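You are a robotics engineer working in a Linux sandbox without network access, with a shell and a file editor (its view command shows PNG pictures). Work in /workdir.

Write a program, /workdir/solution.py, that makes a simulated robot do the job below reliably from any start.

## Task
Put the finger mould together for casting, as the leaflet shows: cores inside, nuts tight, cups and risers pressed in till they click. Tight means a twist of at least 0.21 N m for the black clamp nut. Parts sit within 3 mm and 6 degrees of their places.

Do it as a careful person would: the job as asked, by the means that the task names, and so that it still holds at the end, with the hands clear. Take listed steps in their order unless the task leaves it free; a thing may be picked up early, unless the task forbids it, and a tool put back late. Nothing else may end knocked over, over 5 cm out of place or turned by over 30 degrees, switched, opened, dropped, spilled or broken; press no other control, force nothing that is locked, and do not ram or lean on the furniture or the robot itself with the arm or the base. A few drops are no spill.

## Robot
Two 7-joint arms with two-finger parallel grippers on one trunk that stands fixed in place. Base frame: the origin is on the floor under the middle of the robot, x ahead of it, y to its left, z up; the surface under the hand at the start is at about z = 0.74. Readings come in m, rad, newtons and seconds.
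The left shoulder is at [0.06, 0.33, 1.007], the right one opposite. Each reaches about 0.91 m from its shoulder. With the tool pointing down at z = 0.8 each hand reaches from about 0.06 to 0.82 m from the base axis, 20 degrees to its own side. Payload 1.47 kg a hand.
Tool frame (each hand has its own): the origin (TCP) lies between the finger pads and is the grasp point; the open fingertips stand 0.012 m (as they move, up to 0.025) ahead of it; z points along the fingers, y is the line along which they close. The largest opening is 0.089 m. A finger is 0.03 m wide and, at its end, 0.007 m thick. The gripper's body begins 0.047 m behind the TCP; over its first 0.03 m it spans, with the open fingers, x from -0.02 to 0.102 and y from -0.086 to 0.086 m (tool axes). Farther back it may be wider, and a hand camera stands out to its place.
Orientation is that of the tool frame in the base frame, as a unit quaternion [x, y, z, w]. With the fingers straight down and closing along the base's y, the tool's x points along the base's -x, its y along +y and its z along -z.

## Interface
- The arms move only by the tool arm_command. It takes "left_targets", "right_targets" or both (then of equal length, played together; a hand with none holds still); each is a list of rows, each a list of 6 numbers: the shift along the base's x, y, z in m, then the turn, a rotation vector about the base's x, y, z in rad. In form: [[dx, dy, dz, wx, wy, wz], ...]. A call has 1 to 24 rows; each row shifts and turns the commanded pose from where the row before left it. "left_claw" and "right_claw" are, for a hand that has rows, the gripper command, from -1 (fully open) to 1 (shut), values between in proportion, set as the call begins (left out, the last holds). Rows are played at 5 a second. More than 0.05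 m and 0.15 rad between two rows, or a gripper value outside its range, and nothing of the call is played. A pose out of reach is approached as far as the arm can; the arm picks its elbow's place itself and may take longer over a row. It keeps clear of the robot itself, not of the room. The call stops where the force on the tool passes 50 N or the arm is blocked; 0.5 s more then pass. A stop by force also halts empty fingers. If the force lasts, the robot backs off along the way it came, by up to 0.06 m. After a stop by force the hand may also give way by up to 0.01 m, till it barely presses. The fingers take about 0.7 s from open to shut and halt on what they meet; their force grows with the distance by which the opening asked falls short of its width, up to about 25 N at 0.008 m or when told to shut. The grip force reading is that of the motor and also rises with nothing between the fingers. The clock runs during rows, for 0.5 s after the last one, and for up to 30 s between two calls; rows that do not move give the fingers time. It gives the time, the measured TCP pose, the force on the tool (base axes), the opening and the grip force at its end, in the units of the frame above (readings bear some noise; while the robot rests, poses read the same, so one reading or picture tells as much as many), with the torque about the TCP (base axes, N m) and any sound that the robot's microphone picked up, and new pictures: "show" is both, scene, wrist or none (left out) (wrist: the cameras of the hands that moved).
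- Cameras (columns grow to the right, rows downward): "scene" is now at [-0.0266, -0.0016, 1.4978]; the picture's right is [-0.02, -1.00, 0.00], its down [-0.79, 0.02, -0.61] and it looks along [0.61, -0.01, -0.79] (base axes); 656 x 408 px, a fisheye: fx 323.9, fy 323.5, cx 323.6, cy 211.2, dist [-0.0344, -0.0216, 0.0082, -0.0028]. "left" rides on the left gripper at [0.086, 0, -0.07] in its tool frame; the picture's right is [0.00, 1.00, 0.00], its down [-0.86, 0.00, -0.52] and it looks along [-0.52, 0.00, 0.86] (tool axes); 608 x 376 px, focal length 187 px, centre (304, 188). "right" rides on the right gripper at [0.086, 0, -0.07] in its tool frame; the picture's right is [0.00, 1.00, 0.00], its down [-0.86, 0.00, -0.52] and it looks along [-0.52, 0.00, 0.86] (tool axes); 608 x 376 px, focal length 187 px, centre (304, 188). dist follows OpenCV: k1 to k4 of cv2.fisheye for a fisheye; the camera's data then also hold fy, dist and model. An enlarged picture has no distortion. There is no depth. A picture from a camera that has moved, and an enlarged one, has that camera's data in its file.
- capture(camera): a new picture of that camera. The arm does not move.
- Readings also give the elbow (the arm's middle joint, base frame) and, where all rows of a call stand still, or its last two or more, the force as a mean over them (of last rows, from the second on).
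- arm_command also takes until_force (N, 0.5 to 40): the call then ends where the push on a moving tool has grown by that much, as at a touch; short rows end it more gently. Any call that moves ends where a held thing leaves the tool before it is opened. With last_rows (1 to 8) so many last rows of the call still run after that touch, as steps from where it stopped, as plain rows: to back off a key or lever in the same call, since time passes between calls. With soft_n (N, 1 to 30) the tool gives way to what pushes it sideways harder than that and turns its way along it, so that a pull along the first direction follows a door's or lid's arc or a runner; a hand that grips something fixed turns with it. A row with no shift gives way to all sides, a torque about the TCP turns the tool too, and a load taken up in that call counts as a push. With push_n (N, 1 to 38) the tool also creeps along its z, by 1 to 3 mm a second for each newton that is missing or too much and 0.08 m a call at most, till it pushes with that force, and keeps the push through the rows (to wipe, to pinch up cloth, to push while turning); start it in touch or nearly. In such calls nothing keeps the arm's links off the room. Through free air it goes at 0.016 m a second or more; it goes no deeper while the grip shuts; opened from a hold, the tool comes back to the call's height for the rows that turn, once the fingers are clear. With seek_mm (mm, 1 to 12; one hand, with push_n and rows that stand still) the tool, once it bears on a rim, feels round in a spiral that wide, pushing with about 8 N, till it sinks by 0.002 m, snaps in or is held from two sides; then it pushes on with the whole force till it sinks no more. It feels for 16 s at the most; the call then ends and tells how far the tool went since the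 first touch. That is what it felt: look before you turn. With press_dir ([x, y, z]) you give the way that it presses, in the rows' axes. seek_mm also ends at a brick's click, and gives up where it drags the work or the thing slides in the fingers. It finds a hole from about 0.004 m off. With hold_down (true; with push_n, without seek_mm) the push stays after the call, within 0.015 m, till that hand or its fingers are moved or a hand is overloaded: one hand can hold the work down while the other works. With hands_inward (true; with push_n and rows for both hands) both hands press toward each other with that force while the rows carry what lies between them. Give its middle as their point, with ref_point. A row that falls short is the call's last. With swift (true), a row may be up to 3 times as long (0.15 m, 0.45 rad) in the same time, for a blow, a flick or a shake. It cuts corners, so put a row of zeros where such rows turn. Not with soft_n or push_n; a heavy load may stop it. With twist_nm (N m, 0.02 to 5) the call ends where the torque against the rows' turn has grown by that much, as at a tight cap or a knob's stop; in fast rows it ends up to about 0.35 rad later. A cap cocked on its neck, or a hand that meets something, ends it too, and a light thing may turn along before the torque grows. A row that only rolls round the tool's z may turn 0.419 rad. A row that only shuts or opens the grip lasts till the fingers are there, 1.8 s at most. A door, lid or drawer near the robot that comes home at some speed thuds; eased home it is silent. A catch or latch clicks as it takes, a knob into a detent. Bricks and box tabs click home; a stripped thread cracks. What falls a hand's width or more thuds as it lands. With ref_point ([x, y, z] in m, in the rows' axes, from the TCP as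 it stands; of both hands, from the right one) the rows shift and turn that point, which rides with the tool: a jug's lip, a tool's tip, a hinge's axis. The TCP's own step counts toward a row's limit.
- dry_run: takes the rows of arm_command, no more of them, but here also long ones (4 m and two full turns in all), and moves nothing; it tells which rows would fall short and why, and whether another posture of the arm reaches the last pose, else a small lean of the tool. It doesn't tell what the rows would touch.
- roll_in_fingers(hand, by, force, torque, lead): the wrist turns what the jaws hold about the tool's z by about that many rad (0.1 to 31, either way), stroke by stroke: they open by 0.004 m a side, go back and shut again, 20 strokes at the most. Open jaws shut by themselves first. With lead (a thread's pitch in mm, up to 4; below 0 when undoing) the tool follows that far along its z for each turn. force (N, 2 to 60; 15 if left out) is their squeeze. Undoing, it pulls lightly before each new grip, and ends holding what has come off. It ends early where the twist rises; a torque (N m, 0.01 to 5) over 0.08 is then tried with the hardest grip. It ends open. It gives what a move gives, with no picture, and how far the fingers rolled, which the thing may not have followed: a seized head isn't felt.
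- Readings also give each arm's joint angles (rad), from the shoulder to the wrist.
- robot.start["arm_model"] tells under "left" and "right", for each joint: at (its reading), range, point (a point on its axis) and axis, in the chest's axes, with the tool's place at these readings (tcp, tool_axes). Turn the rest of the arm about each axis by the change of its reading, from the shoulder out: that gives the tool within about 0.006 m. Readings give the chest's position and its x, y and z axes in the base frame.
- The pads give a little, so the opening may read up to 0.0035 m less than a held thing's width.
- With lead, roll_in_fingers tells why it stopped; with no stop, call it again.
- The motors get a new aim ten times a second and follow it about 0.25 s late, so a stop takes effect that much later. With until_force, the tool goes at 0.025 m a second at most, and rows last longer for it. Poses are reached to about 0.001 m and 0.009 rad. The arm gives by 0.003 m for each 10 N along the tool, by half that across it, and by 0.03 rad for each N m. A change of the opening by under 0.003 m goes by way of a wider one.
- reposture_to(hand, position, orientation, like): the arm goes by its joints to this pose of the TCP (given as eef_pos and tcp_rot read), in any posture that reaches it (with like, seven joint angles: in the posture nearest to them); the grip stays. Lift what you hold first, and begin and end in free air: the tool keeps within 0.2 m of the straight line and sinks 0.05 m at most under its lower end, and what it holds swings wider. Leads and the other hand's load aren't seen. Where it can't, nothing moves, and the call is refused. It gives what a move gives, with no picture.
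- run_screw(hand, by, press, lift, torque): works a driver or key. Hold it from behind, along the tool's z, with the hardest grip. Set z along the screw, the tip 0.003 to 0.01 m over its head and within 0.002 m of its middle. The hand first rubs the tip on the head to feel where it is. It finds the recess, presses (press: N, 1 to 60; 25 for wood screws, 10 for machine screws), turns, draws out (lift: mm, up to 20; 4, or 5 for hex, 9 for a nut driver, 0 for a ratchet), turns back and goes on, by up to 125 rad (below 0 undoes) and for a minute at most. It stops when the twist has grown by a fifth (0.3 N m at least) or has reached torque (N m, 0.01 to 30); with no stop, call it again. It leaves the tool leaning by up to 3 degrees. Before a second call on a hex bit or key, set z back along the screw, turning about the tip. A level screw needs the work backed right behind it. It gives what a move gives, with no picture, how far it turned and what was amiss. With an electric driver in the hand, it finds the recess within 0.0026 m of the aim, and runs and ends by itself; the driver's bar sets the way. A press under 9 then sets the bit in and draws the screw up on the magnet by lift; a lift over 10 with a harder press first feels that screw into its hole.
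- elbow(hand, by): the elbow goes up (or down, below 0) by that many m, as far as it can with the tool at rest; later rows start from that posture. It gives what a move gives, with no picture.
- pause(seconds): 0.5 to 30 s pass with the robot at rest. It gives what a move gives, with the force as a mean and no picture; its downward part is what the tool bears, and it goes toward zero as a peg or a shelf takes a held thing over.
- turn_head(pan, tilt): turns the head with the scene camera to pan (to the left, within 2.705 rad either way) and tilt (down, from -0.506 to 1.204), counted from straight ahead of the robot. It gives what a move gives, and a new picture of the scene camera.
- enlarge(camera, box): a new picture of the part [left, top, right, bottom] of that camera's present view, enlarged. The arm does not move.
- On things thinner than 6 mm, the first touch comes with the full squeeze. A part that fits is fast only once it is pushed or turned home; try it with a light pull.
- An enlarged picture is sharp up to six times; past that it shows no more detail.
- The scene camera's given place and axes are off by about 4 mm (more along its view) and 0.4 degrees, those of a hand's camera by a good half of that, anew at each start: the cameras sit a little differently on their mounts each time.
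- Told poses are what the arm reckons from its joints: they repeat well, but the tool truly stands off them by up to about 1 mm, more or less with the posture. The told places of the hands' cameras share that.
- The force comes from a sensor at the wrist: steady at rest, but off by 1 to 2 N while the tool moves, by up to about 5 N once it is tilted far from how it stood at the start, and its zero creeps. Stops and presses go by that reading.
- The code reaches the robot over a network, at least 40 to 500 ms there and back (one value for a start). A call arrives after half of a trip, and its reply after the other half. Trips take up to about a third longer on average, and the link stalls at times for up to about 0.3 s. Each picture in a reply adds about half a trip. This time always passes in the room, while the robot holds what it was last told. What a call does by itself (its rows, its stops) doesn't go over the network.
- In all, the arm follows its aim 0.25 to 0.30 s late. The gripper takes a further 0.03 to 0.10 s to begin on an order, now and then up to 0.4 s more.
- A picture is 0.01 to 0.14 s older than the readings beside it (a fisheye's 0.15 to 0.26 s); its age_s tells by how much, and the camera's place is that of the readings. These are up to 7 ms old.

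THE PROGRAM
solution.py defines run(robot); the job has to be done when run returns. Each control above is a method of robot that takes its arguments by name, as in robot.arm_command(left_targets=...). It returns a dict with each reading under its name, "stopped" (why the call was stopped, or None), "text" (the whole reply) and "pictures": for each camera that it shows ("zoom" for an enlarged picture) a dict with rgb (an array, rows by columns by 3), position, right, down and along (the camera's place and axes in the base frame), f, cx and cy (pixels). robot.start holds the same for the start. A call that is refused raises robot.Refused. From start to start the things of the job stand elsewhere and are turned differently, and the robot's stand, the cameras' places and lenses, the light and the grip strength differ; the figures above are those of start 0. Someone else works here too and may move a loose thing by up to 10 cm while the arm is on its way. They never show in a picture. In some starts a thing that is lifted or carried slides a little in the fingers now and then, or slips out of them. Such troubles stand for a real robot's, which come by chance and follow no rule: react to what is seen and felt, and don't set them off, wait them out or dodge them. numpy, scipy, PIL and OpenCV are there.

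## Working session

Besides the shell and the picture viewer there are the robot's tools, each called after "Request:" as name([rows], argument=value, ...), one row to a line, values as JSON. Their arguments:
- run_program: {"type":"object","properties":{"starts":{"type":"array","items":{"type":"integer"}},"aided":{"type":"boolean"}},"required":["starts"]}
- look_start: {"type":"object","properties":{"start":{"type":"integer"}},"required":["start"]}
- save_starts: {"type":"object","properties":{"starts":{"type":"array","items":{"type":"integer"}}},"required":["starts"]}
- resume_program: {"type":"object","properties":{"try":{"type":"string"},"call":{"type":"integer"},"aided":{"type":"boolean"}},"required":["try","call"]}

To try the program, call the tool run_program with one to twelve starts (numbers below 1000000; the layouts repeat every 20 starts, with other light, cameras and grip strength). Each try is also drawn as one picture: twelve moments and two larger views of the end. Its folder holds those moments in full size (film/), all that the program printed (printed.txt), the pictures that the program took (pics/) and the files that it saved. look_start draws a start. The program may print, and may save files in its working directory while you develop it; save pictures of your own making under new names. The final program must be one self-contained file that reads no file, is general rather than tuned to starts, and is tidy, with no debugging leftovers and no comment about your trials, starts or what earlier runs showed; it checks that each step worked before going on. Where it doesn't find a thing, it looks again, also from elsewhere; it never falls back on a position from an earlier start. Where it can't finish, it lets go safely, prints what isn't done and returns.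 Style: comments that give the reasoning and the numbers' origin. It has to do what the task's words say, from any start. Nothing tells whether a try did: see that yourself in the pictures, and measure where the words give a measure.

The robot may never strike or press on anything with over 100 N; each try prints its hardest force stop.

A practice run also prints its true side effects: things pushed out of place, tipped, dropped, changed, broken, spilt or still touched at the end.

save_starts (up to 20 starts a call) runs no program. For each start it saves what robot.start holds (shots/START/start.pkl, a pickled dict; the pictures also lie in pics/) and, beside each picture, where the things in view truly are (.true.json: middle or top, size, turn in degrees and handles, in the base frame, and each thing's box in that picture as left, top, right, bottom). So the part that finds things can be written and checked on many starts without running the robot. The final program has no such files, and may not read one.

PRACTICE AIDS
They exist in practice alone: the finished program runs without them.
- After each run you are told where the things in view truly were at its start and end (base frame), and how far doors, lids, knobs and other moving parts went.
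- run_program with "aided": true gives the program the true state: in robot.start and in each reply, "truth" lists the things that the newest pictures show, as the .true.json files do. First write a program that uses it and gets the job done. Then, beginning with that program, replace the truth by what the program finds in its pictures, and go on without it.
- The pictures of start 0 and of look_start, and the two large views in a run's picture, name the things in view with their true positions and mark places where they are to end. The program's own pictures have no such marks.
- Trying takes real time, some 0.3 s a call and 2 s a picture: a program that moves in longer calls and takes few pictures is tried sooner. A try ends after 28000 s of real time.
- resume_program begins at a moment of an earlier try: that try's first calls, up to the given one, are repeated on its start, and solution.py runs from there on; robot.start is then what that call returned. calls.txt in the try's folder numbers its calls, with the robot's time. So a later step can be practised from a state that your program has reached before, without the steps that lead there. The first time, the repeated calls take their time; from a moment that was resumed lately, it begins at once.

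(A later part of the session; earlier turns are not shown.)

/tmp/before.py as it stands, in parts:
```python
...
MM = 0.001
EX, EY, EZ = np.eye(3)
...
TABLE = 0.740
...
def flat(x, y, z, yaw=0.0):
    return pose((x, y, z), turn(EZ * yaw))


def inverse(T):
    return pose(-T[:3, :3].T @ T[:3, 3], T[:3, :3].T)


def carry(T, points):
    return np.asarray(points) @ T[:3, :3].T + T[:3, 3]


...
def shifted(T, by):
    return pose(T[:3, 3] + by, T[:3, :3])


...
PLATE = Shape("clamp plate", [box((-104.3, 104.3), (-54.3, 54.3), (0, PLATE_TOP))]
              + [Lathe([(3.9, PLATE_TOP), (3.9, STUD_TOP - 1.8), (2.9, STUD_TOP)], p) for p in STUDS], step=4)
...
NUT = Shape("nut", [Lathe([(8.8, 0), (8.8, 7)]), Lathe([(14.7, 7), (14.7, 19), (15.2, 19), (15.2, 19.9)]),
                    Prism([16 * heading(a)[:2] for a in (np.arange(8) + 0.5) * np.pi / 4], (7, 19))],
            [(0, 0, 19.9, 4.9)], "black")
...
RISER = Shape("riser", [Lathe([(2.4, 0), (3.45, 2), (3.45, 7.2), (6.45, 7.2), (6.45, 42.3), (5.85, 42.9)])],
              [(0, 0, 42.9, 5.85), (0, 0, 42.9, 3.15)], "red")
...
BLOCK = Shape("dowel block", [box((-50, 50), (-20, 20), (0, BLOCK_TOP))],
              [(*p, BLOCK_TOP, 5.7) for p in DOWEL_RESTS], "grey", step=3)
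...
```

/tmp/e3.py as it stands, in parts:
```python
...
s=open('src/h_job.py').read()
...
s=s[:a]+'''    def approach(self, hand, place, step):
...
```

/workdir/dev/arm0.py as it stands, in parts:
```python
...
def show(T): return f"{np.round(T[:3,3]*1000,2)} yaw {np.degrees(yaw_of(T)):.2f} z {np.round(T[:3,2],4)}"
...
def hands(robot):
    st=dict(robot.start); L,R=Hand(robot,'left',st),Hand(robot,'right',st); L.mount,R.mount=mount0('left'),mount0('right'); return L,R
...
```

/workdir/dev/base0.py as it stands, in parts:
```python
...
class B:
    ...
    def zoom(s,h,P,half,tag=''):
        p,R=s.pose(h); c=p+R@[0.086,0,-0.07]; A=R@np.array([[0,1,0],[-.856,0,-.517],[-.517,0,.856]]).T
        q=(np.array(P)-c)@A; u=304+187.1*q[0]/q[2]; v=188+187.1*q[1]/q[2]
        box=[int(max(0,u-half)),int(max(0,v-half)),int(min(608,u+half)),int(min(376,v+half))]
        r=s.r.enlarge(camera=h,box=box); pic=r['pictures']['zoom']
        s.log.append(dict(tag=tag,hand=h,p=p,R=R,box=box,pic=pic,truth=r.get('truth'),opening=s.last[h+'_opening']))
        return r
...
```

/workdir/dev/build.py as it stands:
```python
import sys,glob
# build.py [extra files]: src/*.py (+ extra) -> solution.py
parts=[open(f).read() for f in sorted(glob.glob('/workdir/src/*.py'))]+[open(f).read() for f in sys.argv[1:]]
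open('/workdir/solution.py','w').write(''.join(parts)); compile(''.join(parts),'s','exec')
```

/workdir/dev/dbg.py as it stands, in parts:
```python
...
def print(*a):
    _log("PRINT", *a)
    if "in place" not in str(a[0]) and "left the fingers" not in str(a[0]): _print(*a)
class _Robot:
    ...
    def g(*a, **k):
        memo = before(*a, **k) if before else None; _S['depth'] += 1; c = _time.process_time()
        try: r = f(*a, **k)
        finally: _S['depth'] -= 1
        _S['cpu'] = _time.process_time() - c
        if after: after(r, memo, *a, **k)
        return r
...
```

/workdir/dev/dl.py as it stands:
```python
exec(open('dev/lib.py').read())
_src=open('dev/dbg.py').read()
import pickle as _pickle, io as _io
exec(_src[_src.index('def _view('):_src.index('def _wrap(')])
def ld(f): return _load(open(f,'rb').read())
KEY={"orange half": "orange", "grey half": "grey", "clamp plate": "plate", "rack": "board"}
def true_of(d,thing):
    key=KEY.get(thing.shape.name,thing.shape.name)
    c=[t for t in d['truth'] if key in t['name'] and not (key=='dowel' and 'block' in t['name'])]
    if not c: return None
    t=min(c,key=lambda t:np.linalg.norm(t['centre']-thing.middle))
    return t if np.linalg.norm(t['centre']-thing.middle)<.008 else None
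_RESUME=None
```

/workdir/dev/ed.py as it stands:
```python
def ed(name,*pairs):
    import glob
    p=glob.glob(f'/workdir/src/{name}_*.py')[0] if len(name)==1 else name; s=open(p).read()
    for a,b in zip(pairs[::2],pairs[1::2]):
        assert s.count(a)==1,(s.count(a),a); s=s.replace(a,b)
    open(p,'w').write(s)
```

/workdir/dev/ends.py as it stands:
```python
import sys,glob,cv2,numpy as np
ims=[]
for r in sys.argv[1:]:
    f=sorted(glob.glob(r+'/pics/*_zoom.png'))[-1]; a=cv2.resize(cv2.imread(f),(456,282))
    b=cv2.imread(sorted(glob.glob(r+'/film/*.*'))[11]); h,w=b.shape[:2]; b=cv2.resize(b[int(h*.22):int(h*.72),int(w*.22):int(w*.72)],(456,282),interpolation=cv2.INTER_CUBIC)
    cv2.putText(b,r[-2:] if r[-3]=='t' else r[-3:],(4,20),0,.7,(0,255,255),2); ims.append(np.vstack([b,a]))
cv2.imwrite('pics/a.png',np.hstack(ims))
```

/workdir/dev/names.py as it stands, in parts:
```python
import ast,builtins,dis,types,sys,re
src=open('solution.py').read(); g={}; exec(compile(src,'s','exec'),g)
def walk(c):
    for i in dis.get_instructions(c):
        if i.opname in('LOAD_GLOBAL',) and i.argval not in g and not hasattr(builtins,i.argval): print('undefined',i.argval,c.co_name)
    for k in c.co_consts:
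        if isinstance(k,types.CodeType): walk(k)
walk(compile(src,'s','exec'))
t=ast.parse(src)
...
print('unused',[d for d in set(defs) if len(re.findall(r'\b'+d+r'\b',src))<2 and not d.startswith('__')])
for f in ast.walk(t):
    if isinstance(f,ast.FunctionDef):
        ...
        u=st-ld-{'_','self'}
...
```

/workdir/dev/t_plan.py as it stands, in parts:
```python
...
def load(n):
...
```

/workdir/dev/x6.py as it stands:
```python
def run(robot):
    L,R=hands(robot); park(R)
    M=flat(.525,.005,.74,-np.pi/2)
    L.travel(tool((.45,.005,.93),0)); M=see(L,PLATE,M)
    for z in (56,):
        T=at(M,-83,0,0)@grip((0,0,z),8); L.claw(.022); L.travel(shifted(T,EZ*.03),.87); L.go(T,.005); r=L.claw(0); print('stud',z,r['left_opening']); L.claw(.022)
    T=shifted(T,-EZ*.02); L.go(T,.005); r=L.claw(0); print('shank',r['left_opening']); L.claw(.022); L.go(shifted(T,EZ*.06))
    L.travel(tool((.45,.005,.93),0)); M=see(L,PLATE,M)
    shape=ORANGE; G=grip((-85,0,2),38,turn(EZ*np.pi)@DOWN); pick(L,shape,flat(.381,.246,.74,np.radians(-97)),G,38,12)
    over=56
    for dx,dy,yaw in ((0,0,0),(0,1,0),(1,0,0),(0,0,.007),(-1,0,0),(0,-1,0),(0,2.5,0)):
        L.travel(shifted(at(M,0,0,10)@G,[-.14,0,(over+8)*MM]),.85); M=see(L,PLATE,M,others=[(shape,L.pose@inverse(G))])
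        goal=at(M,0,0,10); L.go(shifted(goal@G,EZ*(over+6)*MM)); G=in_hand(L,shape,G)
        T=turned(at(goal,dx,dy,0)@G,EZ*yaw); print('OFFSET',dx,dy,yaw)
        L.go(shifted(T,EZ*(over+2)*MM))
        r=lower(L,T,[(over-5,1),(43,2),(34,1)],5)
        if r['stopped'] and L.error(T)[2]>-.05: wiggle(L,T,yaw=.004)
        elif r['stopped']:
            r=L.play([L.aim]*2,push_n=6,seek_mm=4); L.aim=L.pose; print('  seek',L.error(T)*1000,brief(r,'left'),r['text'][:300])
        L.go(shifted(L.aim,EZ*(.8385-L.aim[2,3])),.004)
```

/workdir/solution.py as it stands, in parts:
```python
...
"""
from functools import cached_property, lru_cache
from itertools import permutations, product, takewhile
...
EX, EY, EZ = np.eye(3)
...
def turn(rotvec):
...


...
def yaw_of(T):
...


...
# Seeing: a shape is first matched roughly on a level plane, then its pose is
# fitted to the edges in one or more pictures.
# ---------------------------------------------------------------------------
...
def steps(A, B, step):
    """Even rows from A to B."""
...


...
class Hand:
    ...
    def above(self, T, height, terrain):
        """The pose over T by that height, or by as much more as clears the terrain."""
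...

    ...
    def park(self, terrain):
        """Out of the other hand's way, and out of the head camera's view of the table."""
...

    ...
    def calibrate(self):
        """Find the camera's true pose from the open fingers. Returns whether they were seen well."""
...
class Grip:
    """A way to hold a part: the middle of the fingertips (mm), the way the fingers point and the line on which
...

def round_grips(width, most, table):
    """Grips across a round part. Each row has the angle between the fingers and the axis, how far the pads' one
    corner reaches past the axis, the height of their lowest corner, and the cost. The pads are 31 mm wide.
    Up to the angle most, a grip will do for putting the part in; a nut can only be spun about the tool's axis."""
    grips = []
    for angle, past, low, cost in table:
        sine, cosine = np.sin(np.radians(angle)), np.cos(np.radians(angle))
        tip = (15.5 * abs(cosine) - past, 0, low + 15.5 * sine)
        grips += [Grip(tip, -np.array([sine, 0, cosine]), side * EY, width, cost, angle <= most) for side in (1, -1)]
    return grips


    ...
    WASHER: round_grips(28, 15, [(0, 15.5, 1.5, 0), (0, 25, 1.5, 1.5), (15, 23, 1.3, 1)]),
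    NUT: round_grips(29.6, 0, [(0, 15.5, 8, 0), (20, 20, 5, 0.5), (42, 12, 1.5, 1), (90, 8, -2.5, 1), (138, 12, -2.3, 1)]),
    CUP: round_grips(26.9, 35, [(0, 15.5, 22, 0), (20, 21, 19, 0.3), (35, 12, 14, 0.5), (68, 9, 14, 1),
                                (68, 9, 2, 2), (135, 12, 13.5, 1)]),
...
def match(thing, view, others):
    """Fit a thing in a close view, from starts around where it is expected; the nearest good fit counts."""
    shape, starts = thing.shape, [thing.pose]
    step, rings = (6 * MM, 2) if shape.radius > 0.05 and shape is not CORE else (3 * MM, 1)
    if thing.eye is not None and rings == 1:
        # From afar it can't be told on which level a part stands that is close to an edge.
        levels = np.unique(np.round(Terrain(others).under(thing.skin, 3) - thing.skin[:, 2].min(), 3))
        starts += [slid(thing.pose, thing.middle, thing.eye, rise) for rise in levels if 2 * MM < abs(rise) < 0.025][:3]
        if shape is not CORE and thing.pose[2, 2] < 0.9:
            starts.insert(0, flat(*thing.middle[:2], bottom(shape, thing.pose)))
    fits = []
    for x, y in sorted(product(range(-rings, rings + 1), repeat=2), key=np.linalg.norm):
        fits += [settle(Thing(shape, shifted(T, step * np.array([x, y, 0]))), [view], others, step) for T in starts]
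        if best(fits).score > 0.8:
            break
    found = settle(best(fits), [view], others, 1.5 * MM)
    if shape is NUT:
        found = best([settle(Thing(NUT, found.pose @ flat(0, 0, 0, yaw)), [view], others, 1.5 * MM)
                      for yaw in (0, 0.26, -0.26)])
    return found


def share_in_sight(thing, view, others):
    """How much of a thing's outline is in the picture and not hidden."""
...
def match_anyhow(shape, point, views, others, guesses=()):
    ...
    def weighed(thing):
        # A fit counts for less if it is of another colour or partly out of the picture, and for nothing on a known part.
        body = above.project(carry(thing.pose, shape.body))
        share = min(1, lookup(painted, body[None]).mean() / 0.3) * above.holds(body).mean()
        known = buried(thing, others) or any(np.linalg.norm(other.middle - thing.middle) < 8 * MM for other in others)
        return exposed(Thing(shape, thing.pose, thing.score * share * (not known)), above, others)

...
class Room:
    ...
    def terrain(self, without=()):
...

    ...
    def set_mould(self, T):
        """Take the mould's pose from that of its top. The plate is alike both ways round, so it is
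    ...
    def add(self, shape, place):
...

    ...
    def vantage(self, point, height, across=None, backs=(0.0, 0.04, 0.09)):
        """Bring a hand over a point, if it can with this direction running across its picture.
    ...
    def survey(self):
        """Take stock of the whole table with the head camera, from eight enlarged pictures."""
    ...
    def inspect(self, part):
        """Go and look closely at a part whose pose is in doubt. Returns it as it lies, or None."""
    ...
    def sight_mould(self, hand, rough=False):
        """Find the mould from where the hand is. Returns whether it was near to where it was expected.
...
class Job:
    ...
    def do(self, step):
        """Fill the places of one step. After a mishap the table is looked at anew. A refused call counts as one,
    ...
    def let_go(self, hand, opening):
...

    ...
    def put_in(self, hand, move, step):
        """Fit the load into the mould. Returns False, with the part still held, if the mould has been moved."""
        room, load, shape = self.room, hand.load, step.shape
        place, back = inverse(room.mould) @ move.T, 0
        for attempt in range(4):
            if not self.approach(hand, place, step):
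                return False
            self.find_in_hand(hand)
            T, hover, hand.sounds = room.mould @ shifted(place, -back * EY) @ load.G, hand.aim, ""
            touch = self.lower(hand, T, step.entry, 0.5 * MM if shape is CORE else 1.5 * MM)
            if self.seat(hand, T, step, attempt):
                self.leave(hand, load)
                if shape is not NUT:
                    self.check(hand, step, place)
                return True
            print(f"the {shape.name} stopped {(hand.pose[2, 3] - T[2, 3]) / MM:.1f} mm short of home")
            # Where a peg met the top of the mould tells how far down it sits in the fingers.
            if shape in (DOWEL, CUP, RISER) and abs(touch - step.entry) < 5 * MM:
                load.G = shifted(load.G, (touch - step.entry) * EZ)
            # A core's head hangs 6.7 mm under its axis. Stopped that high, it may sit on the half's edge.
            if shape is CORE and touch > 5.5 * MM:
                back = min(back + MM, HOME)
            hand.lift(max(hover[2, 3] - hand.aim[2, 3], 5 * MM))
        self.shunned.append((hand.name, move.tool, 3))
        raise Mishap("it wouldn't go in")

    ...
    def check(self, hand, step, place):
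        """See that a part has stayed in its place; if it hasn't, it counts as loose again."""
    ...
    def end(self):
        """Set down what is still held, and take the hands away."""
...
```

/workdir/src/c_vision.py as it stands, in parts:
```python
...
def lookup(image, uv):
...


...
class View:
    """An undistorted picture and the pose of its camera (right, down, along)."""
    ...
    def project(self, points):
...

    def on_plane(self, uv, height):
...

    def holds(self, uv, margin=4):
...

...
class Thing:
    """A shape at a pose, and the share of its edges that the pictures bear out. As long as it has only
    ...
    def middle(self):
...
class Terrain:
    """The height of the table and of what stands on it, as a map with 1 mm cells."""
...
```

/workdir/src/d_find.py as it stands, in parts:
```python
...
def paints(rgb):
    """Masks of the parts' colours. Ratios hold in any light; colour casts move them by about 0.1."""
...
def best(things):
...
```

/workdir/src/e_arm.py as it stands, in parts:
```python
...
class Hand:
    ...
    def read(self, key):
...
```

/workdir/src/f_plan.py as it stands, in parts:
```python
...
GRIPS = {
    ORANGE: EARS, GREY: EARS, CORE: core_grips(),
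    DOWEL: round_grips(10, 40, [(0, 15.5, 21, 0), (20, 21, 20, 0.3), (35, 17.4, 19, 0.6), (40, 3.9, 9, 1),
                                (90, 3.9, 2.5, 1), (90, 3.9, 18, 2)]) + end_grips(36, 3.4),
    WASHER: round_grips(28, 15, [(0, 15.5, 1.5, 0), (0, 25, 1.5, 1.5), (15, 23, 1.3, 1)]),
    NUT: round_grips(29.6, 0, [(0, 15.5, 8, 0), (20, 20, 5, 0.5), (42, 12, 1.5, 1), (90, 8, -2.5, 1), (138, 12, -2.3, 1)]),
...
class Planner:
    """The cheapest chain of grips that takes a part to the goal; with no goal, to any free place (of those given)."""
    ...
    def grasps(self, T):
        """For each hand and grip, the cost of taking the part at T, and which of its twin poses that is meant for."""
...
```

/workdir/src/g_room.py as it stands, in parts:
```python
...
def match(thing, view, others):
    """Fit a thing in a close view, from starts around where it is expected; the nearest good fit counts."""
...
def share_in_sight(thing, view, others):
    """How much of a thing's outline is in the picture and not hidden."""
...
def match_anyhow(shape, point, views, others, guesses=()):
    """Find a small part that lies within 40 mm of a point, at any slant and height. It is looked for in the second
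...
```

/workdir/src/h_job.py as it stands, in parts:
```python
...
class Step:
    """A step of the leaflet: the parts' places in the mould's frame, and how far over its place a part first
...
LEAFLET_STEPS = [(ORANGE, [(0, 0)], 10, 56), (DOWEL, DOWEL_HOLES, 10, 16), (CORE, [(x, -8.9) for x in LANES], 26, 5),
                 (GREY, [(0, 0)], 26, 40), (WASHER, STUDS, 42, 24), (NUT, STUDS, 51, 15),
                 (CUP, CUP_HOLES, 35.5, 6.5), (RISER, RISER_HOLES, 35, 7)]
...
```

```bash
cd /workdir; cat > dev/t_nut.py <<'E'
exec(open('dev/dl.py').read())
def vw(n):
    p='runs/039_start76/pics/%03d_zoom'%n
    j=json.load(open(p+'.json')); j['rgb']=np.array(Image.open(p+'.png').convert('RGB')); return View(j)
M=flat(.572,.155,TABLE,np.radians(-88.3))
steps_=[Step(*s) for s in LEAFLET_STEPS]
asm=[Thing(PLATE,M)]+[Thing(s.shape,M@p) for s in steps_[:5] for p in s.places]+[Thing(NUT,M@steps_[5].places[k]) for k in (0,1) if (M@steps_[5].places[k])[1,3]<.1]
v=vw(388); c=v.on_plane(np.array([[298.,195.]]),TABLE+.02)[0]
nut=best([match(Thing(NUT,flat(c[0],c[1],TABLE,a)),v,asm) for a in (0,.39)]); print(show(nut.pose),nut.score, carry(inverse(M),nut.middle)*1000)
tr=json.load(open(glob.glob('shots/16/**/*scene*.true.json',recursive=True)[0])); tr=tr if isinstance(tr,list) else tr['things']
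print([(t['name'],t.get('centre'),t.get('yaw')) for t in tr if 'block' in t['name']])
others=[Thing(RISER,flat(.454,.078,TABLE,0)),Thing(BLOCK,flat(.415,.175,TABLE,np.radians(-90)))]
for dx in (-2,0,2,4):
  for da in (0,11,22.5):
    T=shifted(nut.pose,dx*MM*EX)@flat(0,0,0,np.radians(da))
    P=Planner(NUT,None,Terrain(asm+others),None,())
    print(dx,da,P.grasps(T)[0].min(0).round(1))
print([(round(g.width*1000,1),g.final) for g in GRIPS[NUT]])
for a,b in ((414,419),):
    f=match_anyhow(NUT,nut.middle,[vw(a),vw(b)],asm+others,[nut]); print(show(f.pose),f.score)
E
python3 dev/t_nut.py
```

```text
[477.27 141.34 740.18] yaw -18.06 z [-0.  0.  1.] 0.9788301659878701 [ 10.844 -95.092  10.129]
[]
-2 0 [inf inf inf inf 5.5 inf inf inf inf inf]
-2 11 [1.1 1.1 6.9 7.  3.3 inf inf inf inf inf]
-2 22.5 [1.1 1.1 7.2 7.4 3.8 inf inf inf inf inf]
0 0 [inf inf inf inf  9. inf inf inf inf inf]
0 11 [2.6 2.6 inf inf 4.  inf inf inf inf inf]
0 22.5 [1.1 1.1 inf inf 3.8 inf inf inf inf inf]
2 0 [inf inf inf inf inf inf inf inf inf inf]
2 11 [inf inf inf inf  4. inf inf inf inf inf]
2 22.5 [2.6 2.6 inf inf 4.5 inf inf inf inf inf]
4 0 [inf inf inf inf inf inf inf inf inf inf]
4 11 [inf inf inf inf 5.5 inf inf inf inf inf]
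4 22.5 [inf inf inf inf  6. inf inf inf inf inf]
[(29.6, True), (29.6, True), (29.6, False), (29.6, False), (29.6, False), (29.6, False), (29.6, False), (29.6, False), (29.6, False), (29.6, False)]
[482.68 137.9  740.  ] yaw 15.40 z [ 0. -0.  1.] 0.42681265778798894
```

```bash
cd /workdir; grep -n "^def paints" -A16 src/*.py | cut -d- -f3-; grep -h -i "nut" runs/030_start*/log.txt | grep -i "open\|took\|take" | head -5; cat > /tmp/t.py <<'E'
src=open('dev/t_nut.py').read()
exec(src[:src.index('for dx in')])
import re
ns=sorted(int(f.split('/')[-1].split('_')[0]) for f in glob.glob('runs/039_start76/pics/*zoom.png'))
ims=[]
for n in [k for k in ns if 410<k<680]:
    v=vw(n)
    if np.linalg.norm(v.eye-nut.middle)>.2 or not v.holds(v.project(nut.middle[None]))[0]: continue
    f=best([match(Thing(NUT,shifted(nut.pose,np.array(d)*MM)),v,asm) for d in ((0,0,0),(4,-3,0),(-4,3,0))])
    body=v.project(carry(f.pose,NUT.body))
    print(n,np.round(v.eye-nut.middle,3),show(f.pose)[:40],'score %.2f share %.2f paint %.2f'%(f.score,share_in_sight(f,v,asm),lookup(paints(v.rgb)['black'],body[None]).mean()))
E
python3 /tmp/t.py
```

```text
src/d_find.py:28:def paints(rgb):
    """Masks of the parts' colours. Ratios hold in any light; colour casts move them by about 0.1."""
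    r, g, b = np.moveaxis(np.log(cv2.blur(rgb, (3, 3)).astype(np.float32) + 8), 2, 0)
    dark = np.maximum(r, b) < np.percentile(g[::4, ::4], 70) - 0.55
    masks = {"red": (r - g > 0.5) & (g - b < 0.3), "orange": (r - b > 0.7) & (g - b > 0.25),
             "blue": (b - r > 0.45) & (b - g > 0.12), "black": dark & (np.abs(r - b) < 0.3),
             "grey": ~dark & (np.abs(r - b) < 0.35), "brown": (r - b > 0.3) & (r - g < 0.45), "dark": dark}
    return {name: mask.astype(np.uint8) for name, mask in masks.items()}


# The tilts (degrees) at which a part can rest on a level: where two of its rims touch it, or a face.
TILTS = {DOWEL: (0, 90), RISER: (0, 90, 180), CUP: (0, 68.3, 180), NUT: (0, 90, 47, 180), CORE: (0, 90, 180, 270)}


def bottom(shape, T):
    rims = np.vstack([shape.hoops[:, :3]] + [solid.corners for solid in shape.solids if isinstance(solid, Prism)])
    return carry(T, rims)[:, 2].min()
   503 c291  TAKE nut [376.8 174.4 740. ] yaw -0.6 z [-0.0, -0.0, 1.0]
   702 c315  TAKE nut [367.   97.4 740. ] yaw -4.4 z [-0.0, -0.0, 1.0]
   510 c290  TAKE nut [416.   90.8 740. ] yaw 7.8 z [0.0, 0.0, 1.0]
   699 c312  TAKE nut [307.9  -1.  740. ] yaw -1.4 z [-0.0, -0.0, 1.0]
   612 c325  TAKE nut [272.6 190.2 740. ] yaw 5.1 z [-0.0, -0.0, 1.0]
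[477.27 141.34 740.18] yaw -18.06 z [-0.  0.  1.] 0.9788301659878701 [ 10.844 -95.092  10.129]
[]
414 [ 0.094 -0.058  0.14 ] [482.51 137.8  740.06] yaw -27.01 z [-0. score 0.94 share 0.74 paint 0.17
419 [ 0.017 -0.012  0.139] [482.78 138.04 740.42] yaw -22.41 z [ 0. score 0.99 share 1.00 paint 0.15
422 [ 0.094 -0.056  0.136] [482.7  137.82 740.07] yaw -26.64 z [-0. score 0.95 share 0.72 paint 0.17
426 [ 0.016 -0.011  0.134] [482.88 137.98 740.38] yaw -23.17 z [ 0. score 0.98 share 1.00 paint 0.15
432 [ 0.094 -0.057  0.139] [482.77 137.67 740.04] yaw -26.81 z [-0. score 0.95 share 0.72 paint 0.17
435 [ 0.016 -0.012  0.14 ] [483.01 138.04 740.43] yaw -22.90 z [ 0. score 1.00 share 1.00 paint 0.15
438 [ 0.108 -0.021  0.138] [482.73 137.86 739.87] yaw -33.93 z [-0. score 0.95 share 0.55 paint 0.68
442 [0.03  0.023 0.138] [483.04 138.08 740.27] yaw -23.57 z [0.0 score 0.98 share 0.97 paint 0.12
445 [ 0.11  -0.091  0.138] [482.63 137.76 739.99] yaw -23.75 z [-0. score 0.91 share 0.65 paint 0.17
448 [ 0.033 -0.046  0.139] [482.87 137.69 740.33] yaw -24.34 z [0.  score 0.97 share 0.99 paint 0.15
458 [0.126 0.023 0.148] [482.86 137.66 740.12] yaw -22.75 z [-0. score 0.96 share 0.10 paint 0.17
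461 [0.051 0.075 0.147] [482.68 139.16 740.17] yaw -23.45 z [ 0. score 0.96 share 0.76 paint 0.93
473 [ 0.094 -0.057  0.14 ] [482.62 137.81 740.14] yaw -26.78 z [-0. score 0.95 share 0.74 paint 0.17
478 [ 0.016 -0.013  0.139] [482.97 137.97 740.21] yaw -11.22 z [ 0. score 0.99 share 1.00 paint 0.15
569 [0.001 0.103 0.136] [477.17 135.59 739.95] yaw -21.68 z [-0. score 0.83 share 1.00 paint 1.00
573 [ 0.017 -0.002  0.136] [474.81 140.57 739.81] yaw -23.13 z [-0. score 0.99 share 1.00 paint 0.30
598 [0.001 0.103 0.137] [477.13 135.78 739.89] yaw -20.15 z [ 0. score 0.82 share 1.00 paint 1.00
601 [ 0.017 -0.003  0.136] [474.91 140.39 739.7 ] yaw -23.09 z [-0. score 0.99 share 1.00 paint 0.25
605 [ 0.002 -0.003  0.181] [477.28 141.45 740.24] yaw -16.96 z [-0. score 0.93 share 1.00 paint 0.15
631 [0.001 0.103 0.137] [477.26 135.52 739.92] yaw -19.77 z [ 0. score 0.81 share 1.00 paint 1.00
634 [ 0.017 -0.003  0.136] [475.06 140.59 739.64] yaw -22.97 z [-0. score 0.98 share 1.00 paint 0.25
638 [ 0.002 -0.002  0.181] [477.17 141.45 740.25] yaw -16.76 z [-0. score 0.92 share 1.00 paint 0.15
664 [ 0.093 -0.056  0.136] [482.7  137.98 740.12] yaw -26.54 z [-0. score 0.95 share 0.72 paint 0.17
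667 [ 0.016 -0.01   0.135] [482.99 137.99 740.29] yaw -22.70 z [ 0. score 0.99 share 1.00 paint 0.15
673 [ 0.094 -0.056  0.14 ] [482.72 137.78 740.09] yaw -26.92 z [-0. score 0.93 share 0.74 paint 0.17
676 [ 0.016 -0.012  0.14 ] [483.01 137.94 740.38] yaw -22.61 z [ 0. score 0.99 share 1.00 paint 0.15
```

```bash
cd /workdir; grep -n "^import\|^from" src/*.py; cat > /tmp/e.py <<'E'
exec(open('dev/ed.py').read())
ed('g','''        # A fit counts for less if it is of another colour or partly out of the picture, and for nothing on a known part.
        body = above.project(carry(thing.pose, shape.body))
        share = min(1, lookup(painted, body[None]).mean() / 0.3) * above.holds(body).mean()
''','''        # A fit counts for less if it is of another colour or partly out of the picture, and for nothing on a known part.
        # A nut's flat top may mirror a lamp; then only its hole and rim look black, an eighth of it.
        body, enough = above.project(carry(thing.pose, shape.body)), 1 / 8 if shape is NUT else 0.3
        share = min(1, lookup(painted, body[None]).mean() / enough) * above.holds(body).mean()
''')
ed('f','''def round_grips(width, most, table):''','''def round_grips(width, most, table, skews=(0,)):''',
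'''    for angle, past, low, cost in table:
        sine, cosine = np.sin(np.radians(angle)), np.cos(np.radians(angle))
        tip = (15.5 * abs(cosine) - past, 0, low + 15.5 * sine)
        grips += [Grip(tip, -np.array([sine, 0, cosine]), side * EY, width, cost, angle <= most) for side in (1, -1)]
''','''    for (angle, past, low, cost), skew in product(table, skews):
        sine, cosine, R = np.sin(np.radians(angle)), np.cos(np.radians(angle)), turn(EZ * np.radians(skew))
        tip, way = R @ (15.5 * abs(cosine) - past, 0, low + 15.5 * sine), -R @ (sine, 0, cosine)
        grips += [Grip(tip, way, side * R @ EY, width, cost, angle <= most) for side in (1, -1)]
''',
'''    NUT: round_grips(29.6, 0, [(0, 15.5, 8, 0), (20, 20, 5, 0.5), (42, 12, 1.5, 1), (90, 8, -2.5, 1), (138, 12, -2.3, 1)]),
''','''    # Beside a wall, none of a nut's flats may face the right way. It is then gripped askew, and the pads square it up.
    NUT: round_grips(29.6, 0, [(0, 15.5, 8, 0), (20, 20, 5, 0.5), (42, 12, 1.5, 1), (90, 8, -2.5, 1), (138, 12, -2.3, 1)])
    + round_grips(31.2, -1, [(0, 23, 8, 2), (42, 12, 1.5, 3)], (0, 15, -15)),
''')
ed('h','''                if shape is not NUT:
                    self.check(hand, step, place)
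''','''                if shape is NUT:
                    # The twist has shown the nut tight, but it may also have shifted the mould.
                    with suppress(Mishap):
                        room.sight_mould(hand)
                else:
                    self.check(hand, step, place)
''')
ed('a','from functools import','from contextlib import suppress\nfrom functools import')
E
python3 /tmp/e.py; python3 dev/build.py; python3 dev/names.py 1; cp solution.py dev/sol_040.py; python3 dev/t_nut.py | cut -c1-170
cat >> solution.py <<'E'


def run(robot):
    s=robot.start
    h=min(('left','right'),key=lambda n:s[n+'_opening'])
    st=dict(s); st['pictures']={n:robot.capture(camera=n)['pictures'][n] for n in ('left','right')}
    class R:
        start=st; Refused=robot.Refused
        def __getattr__(self,k): return getattr(robot,k)
    job=Job(R()); room=job.room; hand=room.hands[h]
    room.mould=flat(.575,.155,TABLE,-np.pi/2)
    for step in job.steps[:5]:
        for p in step.places: room.built.append((step.shape,p))
        step.places=[]
    room.set_mould(room.mould)
    job.let_go(hand,0.0356)
    print(room.sight_mould(hand),room.mould[:3,3],np.degrees(yaw_of(room.mould)))
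    step=job.steps[5]; step.places.sort(key=lambda p:(room.mould@p)[1,3]); room.add(NUT,step.places.pop(0))
    for hand in room.hands.values():
        hand.park(room.terrain()); print(hand.calibrate())
    room.survey(); 
    for part in job.parts(step):
        f=room.inspect(part); print('inspect',f and (f.score,f.middle,yaw_of(f.pose)))
    room.sight_mould(room.vantage(room.mould[:3,3],.15)); print(room.mould[:3,3],np.degrees(yaw_of(room.mould)))
    f=job.take
    def take(part,place,*a):
        hand=f(part,place,*a); print('took',hand.name,GRIPS[part.shape].index(hand.load.grip),np.round(part.middle,3),hand.opening); return hand
    job.take=take
    job.do(step)
    job.end()
E
```

```text
src/a_geometry.py:5:from over its grasp, taken by whichever hand can do it best (if need be it is set down and taken anew), measured in
src/a_geometry.py:8:from functools import cached_property, lru_cache
src/a_geometry.py:9:from itertools import permutations, product, takewhile
src/a_geometry.py:11:import cv2
src/a_geometry.py:12:import numpy as np
src/a_geometry.py:13:from scipy import ndimage, optimize
src/a_geometry.py:14:from scipy.spatial.transform import Rotation
unused []
unused local outline {'eye'}
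[477.27 141.34 740.18] yaw -18.06 z [-0.  0.  1.] 0.9788301659878701 [ 10.844 -95.092  10.129]
[]
-2 0 [inf inf inf inf 5.5 inf inf inf inf inf 2.7 2.4 2.9 2.1 3.6 2.4 7.5 inf 5.4 inf 7.3 inf]
-2 11 [ 1.1  1.1  6.9  7.   3.3  inf  inf  inf  inf  inf  3.1  2.4  3.2  2.1  3.3  3.   5.3  inf  6.2  inf 11.   inf]
-2 22.5 [1.1 1.1 7.2 7.4 3.8 inf inf inf inf inf 3.1 2.1 3.2 2.4 3.  2.4 5.8 inf inf inf 6.  inf]
0 0 [ inf  inf  inf  inf  9.   inf  inf  inf  inf  inf  3.5  3.1  3.2  2.4  3.6  2.4 11.   inf  5.4  inf  8.8  inf]
0 11 [2.6 2.6 inf inf 4.  inf inf inf inf inf 3.1 2.4 3.5 2.4 3.3 3.  6.  inf 6.9 inf inf inf]
0 22.5 [1.1 1.1 inf inf 3.8 inf inf inf inf inf 3.1 2.1 4.3 3.1 3.  2.4 5.8 inf inf inf 6.  inf]
2 0 [inf inf inf inf inf inf inf inf inf inf 3.5 3.1 3.2 2.4 4.3 3.1 inf inf 6.1 inf 8.8 inf]
2 11 [inf inf inf inf 4.  inf inf inf inf inf 3.1 2.4 3.5 2.4 4.8 4.5 7.5 inf 6.9 inf inf inf]
2 22.5 [2.6 2.6 inf inf 4.5 inf inf inf inf inf 3.4 2.4 5.8 4.6 3.7 3.1 6.5 inf inf inf 7.5 inf]
4 0 [inf inf inf inf inf inf inf inf inf inf 8.5 8.1 3.2 2.4 4.3 3.1 inf inf 7.6 inf inf inf]
4 11 [ inf  inf  inf  inf  5.5  inf  inf  inf  inf  inf  3.8  3.1  4.2  3.1  inf  inf 11.   inf  8.4  inf  inf  inf]
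4 22.5 [inf inf inf inf 6.  inf inf inf inf inf 3.4 2.4 9.3 8.1 3.7 3.1 6.5 inf inf inf inf inf]
[(29.6, True), (29.6, True), (29.6, False), (29.6, False), (29.6, False), (29.6, False), (29.6, False), (29.6, False), (29.6, False), (29.6, False), (31.2, False), (31.2,
[482.68 137.9  740.  ] yaw 15.40 z [ 0. -0.  1.] 0.8536253155759779
```

Request:
resume_program(try="039_start76", call=339)

```text
start 76: the program ran to its end; ended at 1185 s after 78 calls; force stops 0; side effects: none; picture: runs/040_start76/film.png
truly, at the start (base frame, m): clamp plate middle [0.575, 0.155, 0.773], turned -90.0 degrees; orange mould half middle [0.425, 0.396, 0.748], turned -81.0 degrees; grey mould half middle [0.623, 0.412, 0.748], turned -92.0 degrees; finger core middle [0.493, -0.108, 0.764], turned -141.0 degrees; finger core middle [0.559, -0.252, 0.747], turned -138.0 degrees; finger core middle [0.564, 0.017, 0.748], turned -87.0 degrees; steel dowel middle [0.694, 0.108, 0.758], turned 164.0 degrees; clamp washer middle [0.67, 0.055, 0.744], turned 157.0 degrees; steel dowel middle [0.421, 0.239, 0.758], turned 58.0 degrees; clamp washer middle [0.382, 0.044, 0.744], turned -88.0 degrees; pouring cup middle [0.683, -0.032, 0.758], turned 167.0 degrees; vent riser middle [0.657, 0.206, 0.761], turned 82.0 degrees; pouring cup middle [0.411, -0.145, 0.767], turned -16.0 degrees; vent riser middle [0.454, 0.078, 0.761], turned 136.0 degrees; pouring cup middle [0.386, -0.207, 0.758], turned -159.0 degrees; vent riser middle [0.669, -0.219, 0.761], turned 171.0 degrees
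truly, at the end (base frame, m): clamp plate middle [0.572, 0.155, 0.773], turned -88.0 degrees; orange mould half middle [0.572, 0.155, 0.758], turned -88.0 degrees; grey mould half middle [0.572, 0.156, 0.774], turned -88.0 degrees; finger core middle [0.563, 0.155, 0.768], turned -88.0 degrees; finger core middle [0.564, 0.121, 0.768], turned -88.0 degrees; finger core middle [0.562, 0.189, 0.768], turned -88.0 degrees; steel dowel middle [0.612, 0.213, 0.768], turned -166.0 degrees; clamp washer middle [0.57, 0.238, 0.786], turned 175.0 degrees; steel dowel middle [0.615, 0.101, 0.768], turned 63.0 degrees; clamp washer middle [0.574, 0.073, 0.786], turned -102.0 degrees; pouring cup middle [0.683, -0.032, 0.758], turned 167.0 degrees; vent riser middle [0.657, 0.206, 0.761], turned 82.0 degrees; pouring cup middle [0.411, -0.145, 0.767], turned -16.0 degrees; vent riser middle [0.454, 0.078, 0.761], turned 136.0 degrees; pouring cup middle [0.386, -0.207, 0.758], turned -159.0 degrees; black clamp nut middle [0.574, 0.072, 0.801], turned 151.0 degrees
True [0.56621117 0.15684618 0.74      ] -88.2672680051059
True
True
inspect (np.float64(0.7001462191662482), array([0.47990408, 0.13796328, 0.74995001]), np.float64(-0.2639029335519702))
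[0.57136568 0.15543316 0.74      ] -88.08712901707482
took right 15 [0.48  0.138 0.75 ] 0.0307
took left 0 [ 0.486 -0.053  0.759] 0.032
nut is in place
```

```bash
cd /workdir; cp dev/sol_040.py solution.py
```

```text
(no output)
```

```bash
cd /workdir; python3 dev/build.py; cmp solution.py dev/sol_040.py && echo same; grep -c "^def run" solution.py; awk 'length>130' solution.py | wc -l
```

```text
same
1
0
```

Request:
run_program(starts=[96,85])

```text
start 96: the program ran to its end; ended at 1346 s after 595 calls; force stops 0; side effects: none; picture: runs/041_start96/film.png
truly, at the start (base frame, m): clamp plate middle [0.575, 0.155, 0.773], turned -90.0 degrees; orange mould half middle [0.425, 0.396, 0.748], turned -81.0 degrees; grey mould half middle [0.623, 0.412, 0.748], turned -92.0 degrees; finger core middle [0.493, -0.108, 0.764], turned -141.0 degrees; finger core middle [0.559, -0.253, 0.747], turned -138.0 degrees; finger core middle [0.564, 0.016, 0.748], turned -87.0 degrees; steel dowel middle [0.694, 0.108, 0.758], turned 164.0 degrees; clamp washer middle [0.67, 0.055, 0.744], turned 157.0 degrees; steel dowel middle [0.421, 0.239, 0.758], turned 58.0 degrees; clamp washer middle [0.382, 0.044, 0.744], turned -88.0 degrees; pouring cup middle [0.683, -0.032, 0.758], turned 167.0 degrees; vent riser middle [0.657, 0.206, 0.761], turned 82.0 degrees; pouring cup middle [0.411, -0.145, 0.767], turned -16.0 degrees; vent riser middle [0.454, 0.078, 0.761], turned 136.0 degrees; pouring cup middle [0.386, -0.207, 0.758], turned -160.0 degrees; vent riser middle [0.669, -0.219, 0.761], turned 171.0 degrees
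truly, at the end (base frame, m): clamp plate middle [0.574, 0.155, 0.773], turned -90.0 degrees; orange mould half middle [0.574, 0.155, 0.758], turned -90.0 degrees; grey mould half middle [0.574, 0.155, 0.774], turned -90.0 degrees; finger core middle [0.564, 0.155, 0.768], turned -90.0 degrees; finger core middle [0.564, 0.121, 0.768], turned -90.0 degrees; finger core middle [0.565, 0.189, 0.768], turned -90.0 degrees; steel dowel middle [0.616, 0.211, 0.768], turned 179.0 degrees; steel dowel middle [0.616, 0.099, 0.768], turned 43.0 degrees; clamp washer middle [0.574, 0.072, 0.786], turned -88.0 degrees; pouring cup middle [0.546, 0.121, 0.794], turned -103.0 degrees; vent riser middle [0.608, 0.189, 0.797], turned -9.0 degrees; pouring cup middle [0.546, 0.189, 0.794], turned -46.0 degrees; vent riser middle [0.608, 0.155, 0.797], turned 148.0 degrees; pouring cup middle [0.546, 0.155, 0.794], turned -116.0 degrees; vent riser middle [0.608, 0.121, 0.797], turned -112.0 degrees; black clamp nut middle [0.574, 0.072, 0.801], turned 57.0 degrees
orange half is in place
dowel is in place
dowel is in place
core: a core isn't where it seemed to be
core is in place
core is in place
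core is in place
grey half is in place
washer is in place
washer is in place
nut is in place
nut is in place
cup is in place
cup is in place
cup is in place
riser is in place
riser is in place
riser is in place
the mould is together

start 85: the program ran to its end; ended at 1317 s after 509 calls; force stops 0; side effects: none; picture: runs/041_start85/film.png
truly, at the start (base frame, m): clamp plate middle [0.48, 0.045, 0.773], turned -90.0 degrees; orange mould half middle [0.348, 0.305, 0.748], turned -89.0 degrees; grey mould half middle [0.526, 0.302, 0.748], turned 113.0 degrees; finger core middle [0.33, -0.158, 0.768], turned 91.0 degrees; finger core middle [0.543, -0.216, 0.768], turned 152.0 degrees; finger core middle [0.369, -0.245, 0.767], turned -90.0 degrees; steel dowel middle [0.35, 0.117, 0.758], turned -31.0 degrees; clamp washer middle [0.601, 0.13, 0.744], turned 109.0 degrees; steel dowel middle [0.342, 0.16, 0.758], turned -93.0 degrees; clamp washer middle [0.303, 0.153, 0.744], turned -151.0 degrees; pouring cup middle [0.314, -0.03, 0.758], turned -172.0 degrees; vent riser middle [0.268, -0.118, 0.761], turned -174.0 degrees; pouring cup middle [0.453, -0.318, 0.758], turned 1.0 degrees; vent riser middle [0.356, -0.049, 0.761], turned 74.0 degrees; pouring cup middle [0.617, -0.276, 0.758], turned -58.0 degrees; vent riser middle [0.599, 0.066, 0.761], turned 38.0 degrees
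truly, at the end (base frame, m): clamp plate middle [0.479, 0.045, 0.773], turned -91.0 degrees; orange mould half middle [0.479, 0.045, 0.758], turned -91.0 degrees; grey mould half middle [0.479, 0.045, 0.774], turned -91.0 degrees; finger core middle [0.47, 0.011, 0.768], turned -91.0 degrees; finger core middle [0.471, 0.079, 0.768], turned -91.0 degrees; finger core middle [0.47, 0.045, 0.768], turned -91.0 degrees; steel dowel middle [0.52, -0.011, 0.768], turned -62.0 degrees; clamp washer middle [0.478, -0.038, 0.786], turned 85.0 degrees; steel dowel middle [0.522, 0.1, 0.768], turned -113.0 degrees; clamp washer middle [0.48, 0.128, 0.786], turned -167.0 degrees; pouring cup middle [0.45, 0.012, 0.794], turned -157.0 degrees; vent riser middle [0.512, 0.011, 0.797], turned 170.0 degrees; pouring cup middle [0.451, 0.046, 0.794], turned 90.0 degrees; vent riser middle [0.513, 0.079, 0.797], turned 27.0 degrees; pouring cup middle [0.451, 0.08, 0.794], turned -14.0 degrees; vent riser middle [0.513, 0.045, 0.797], turned 37.0 degrees
orange half is in place
dowel is in place
dowel is in place
core is in place
core is in place
moving the nut out of the way
core is in place
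grey half: it isn't where it seemed to be
grey half is in place
washer is in place
washer is in place
nut is in place
nut is in place
cup is in place
cup is in place
cup is in place
riser is in place
riser is in place
riser is in place
the mould is together
```

```bash
cd /workdir; cmp solution.py runs/041_start96/solution.py && echo same; python3 dev/ends.py runs/041_start{96,85}
```

```text
same
```

View /workdir/pics/a.png

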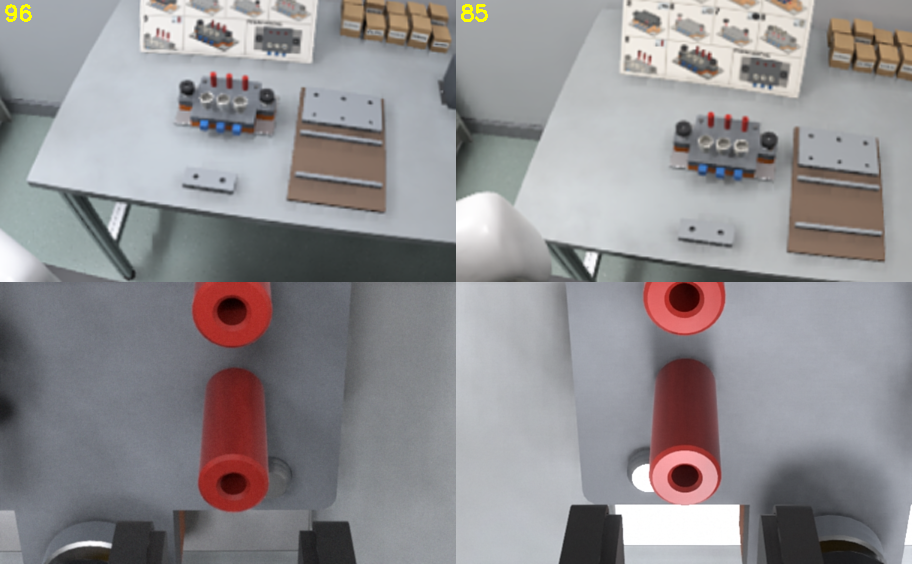

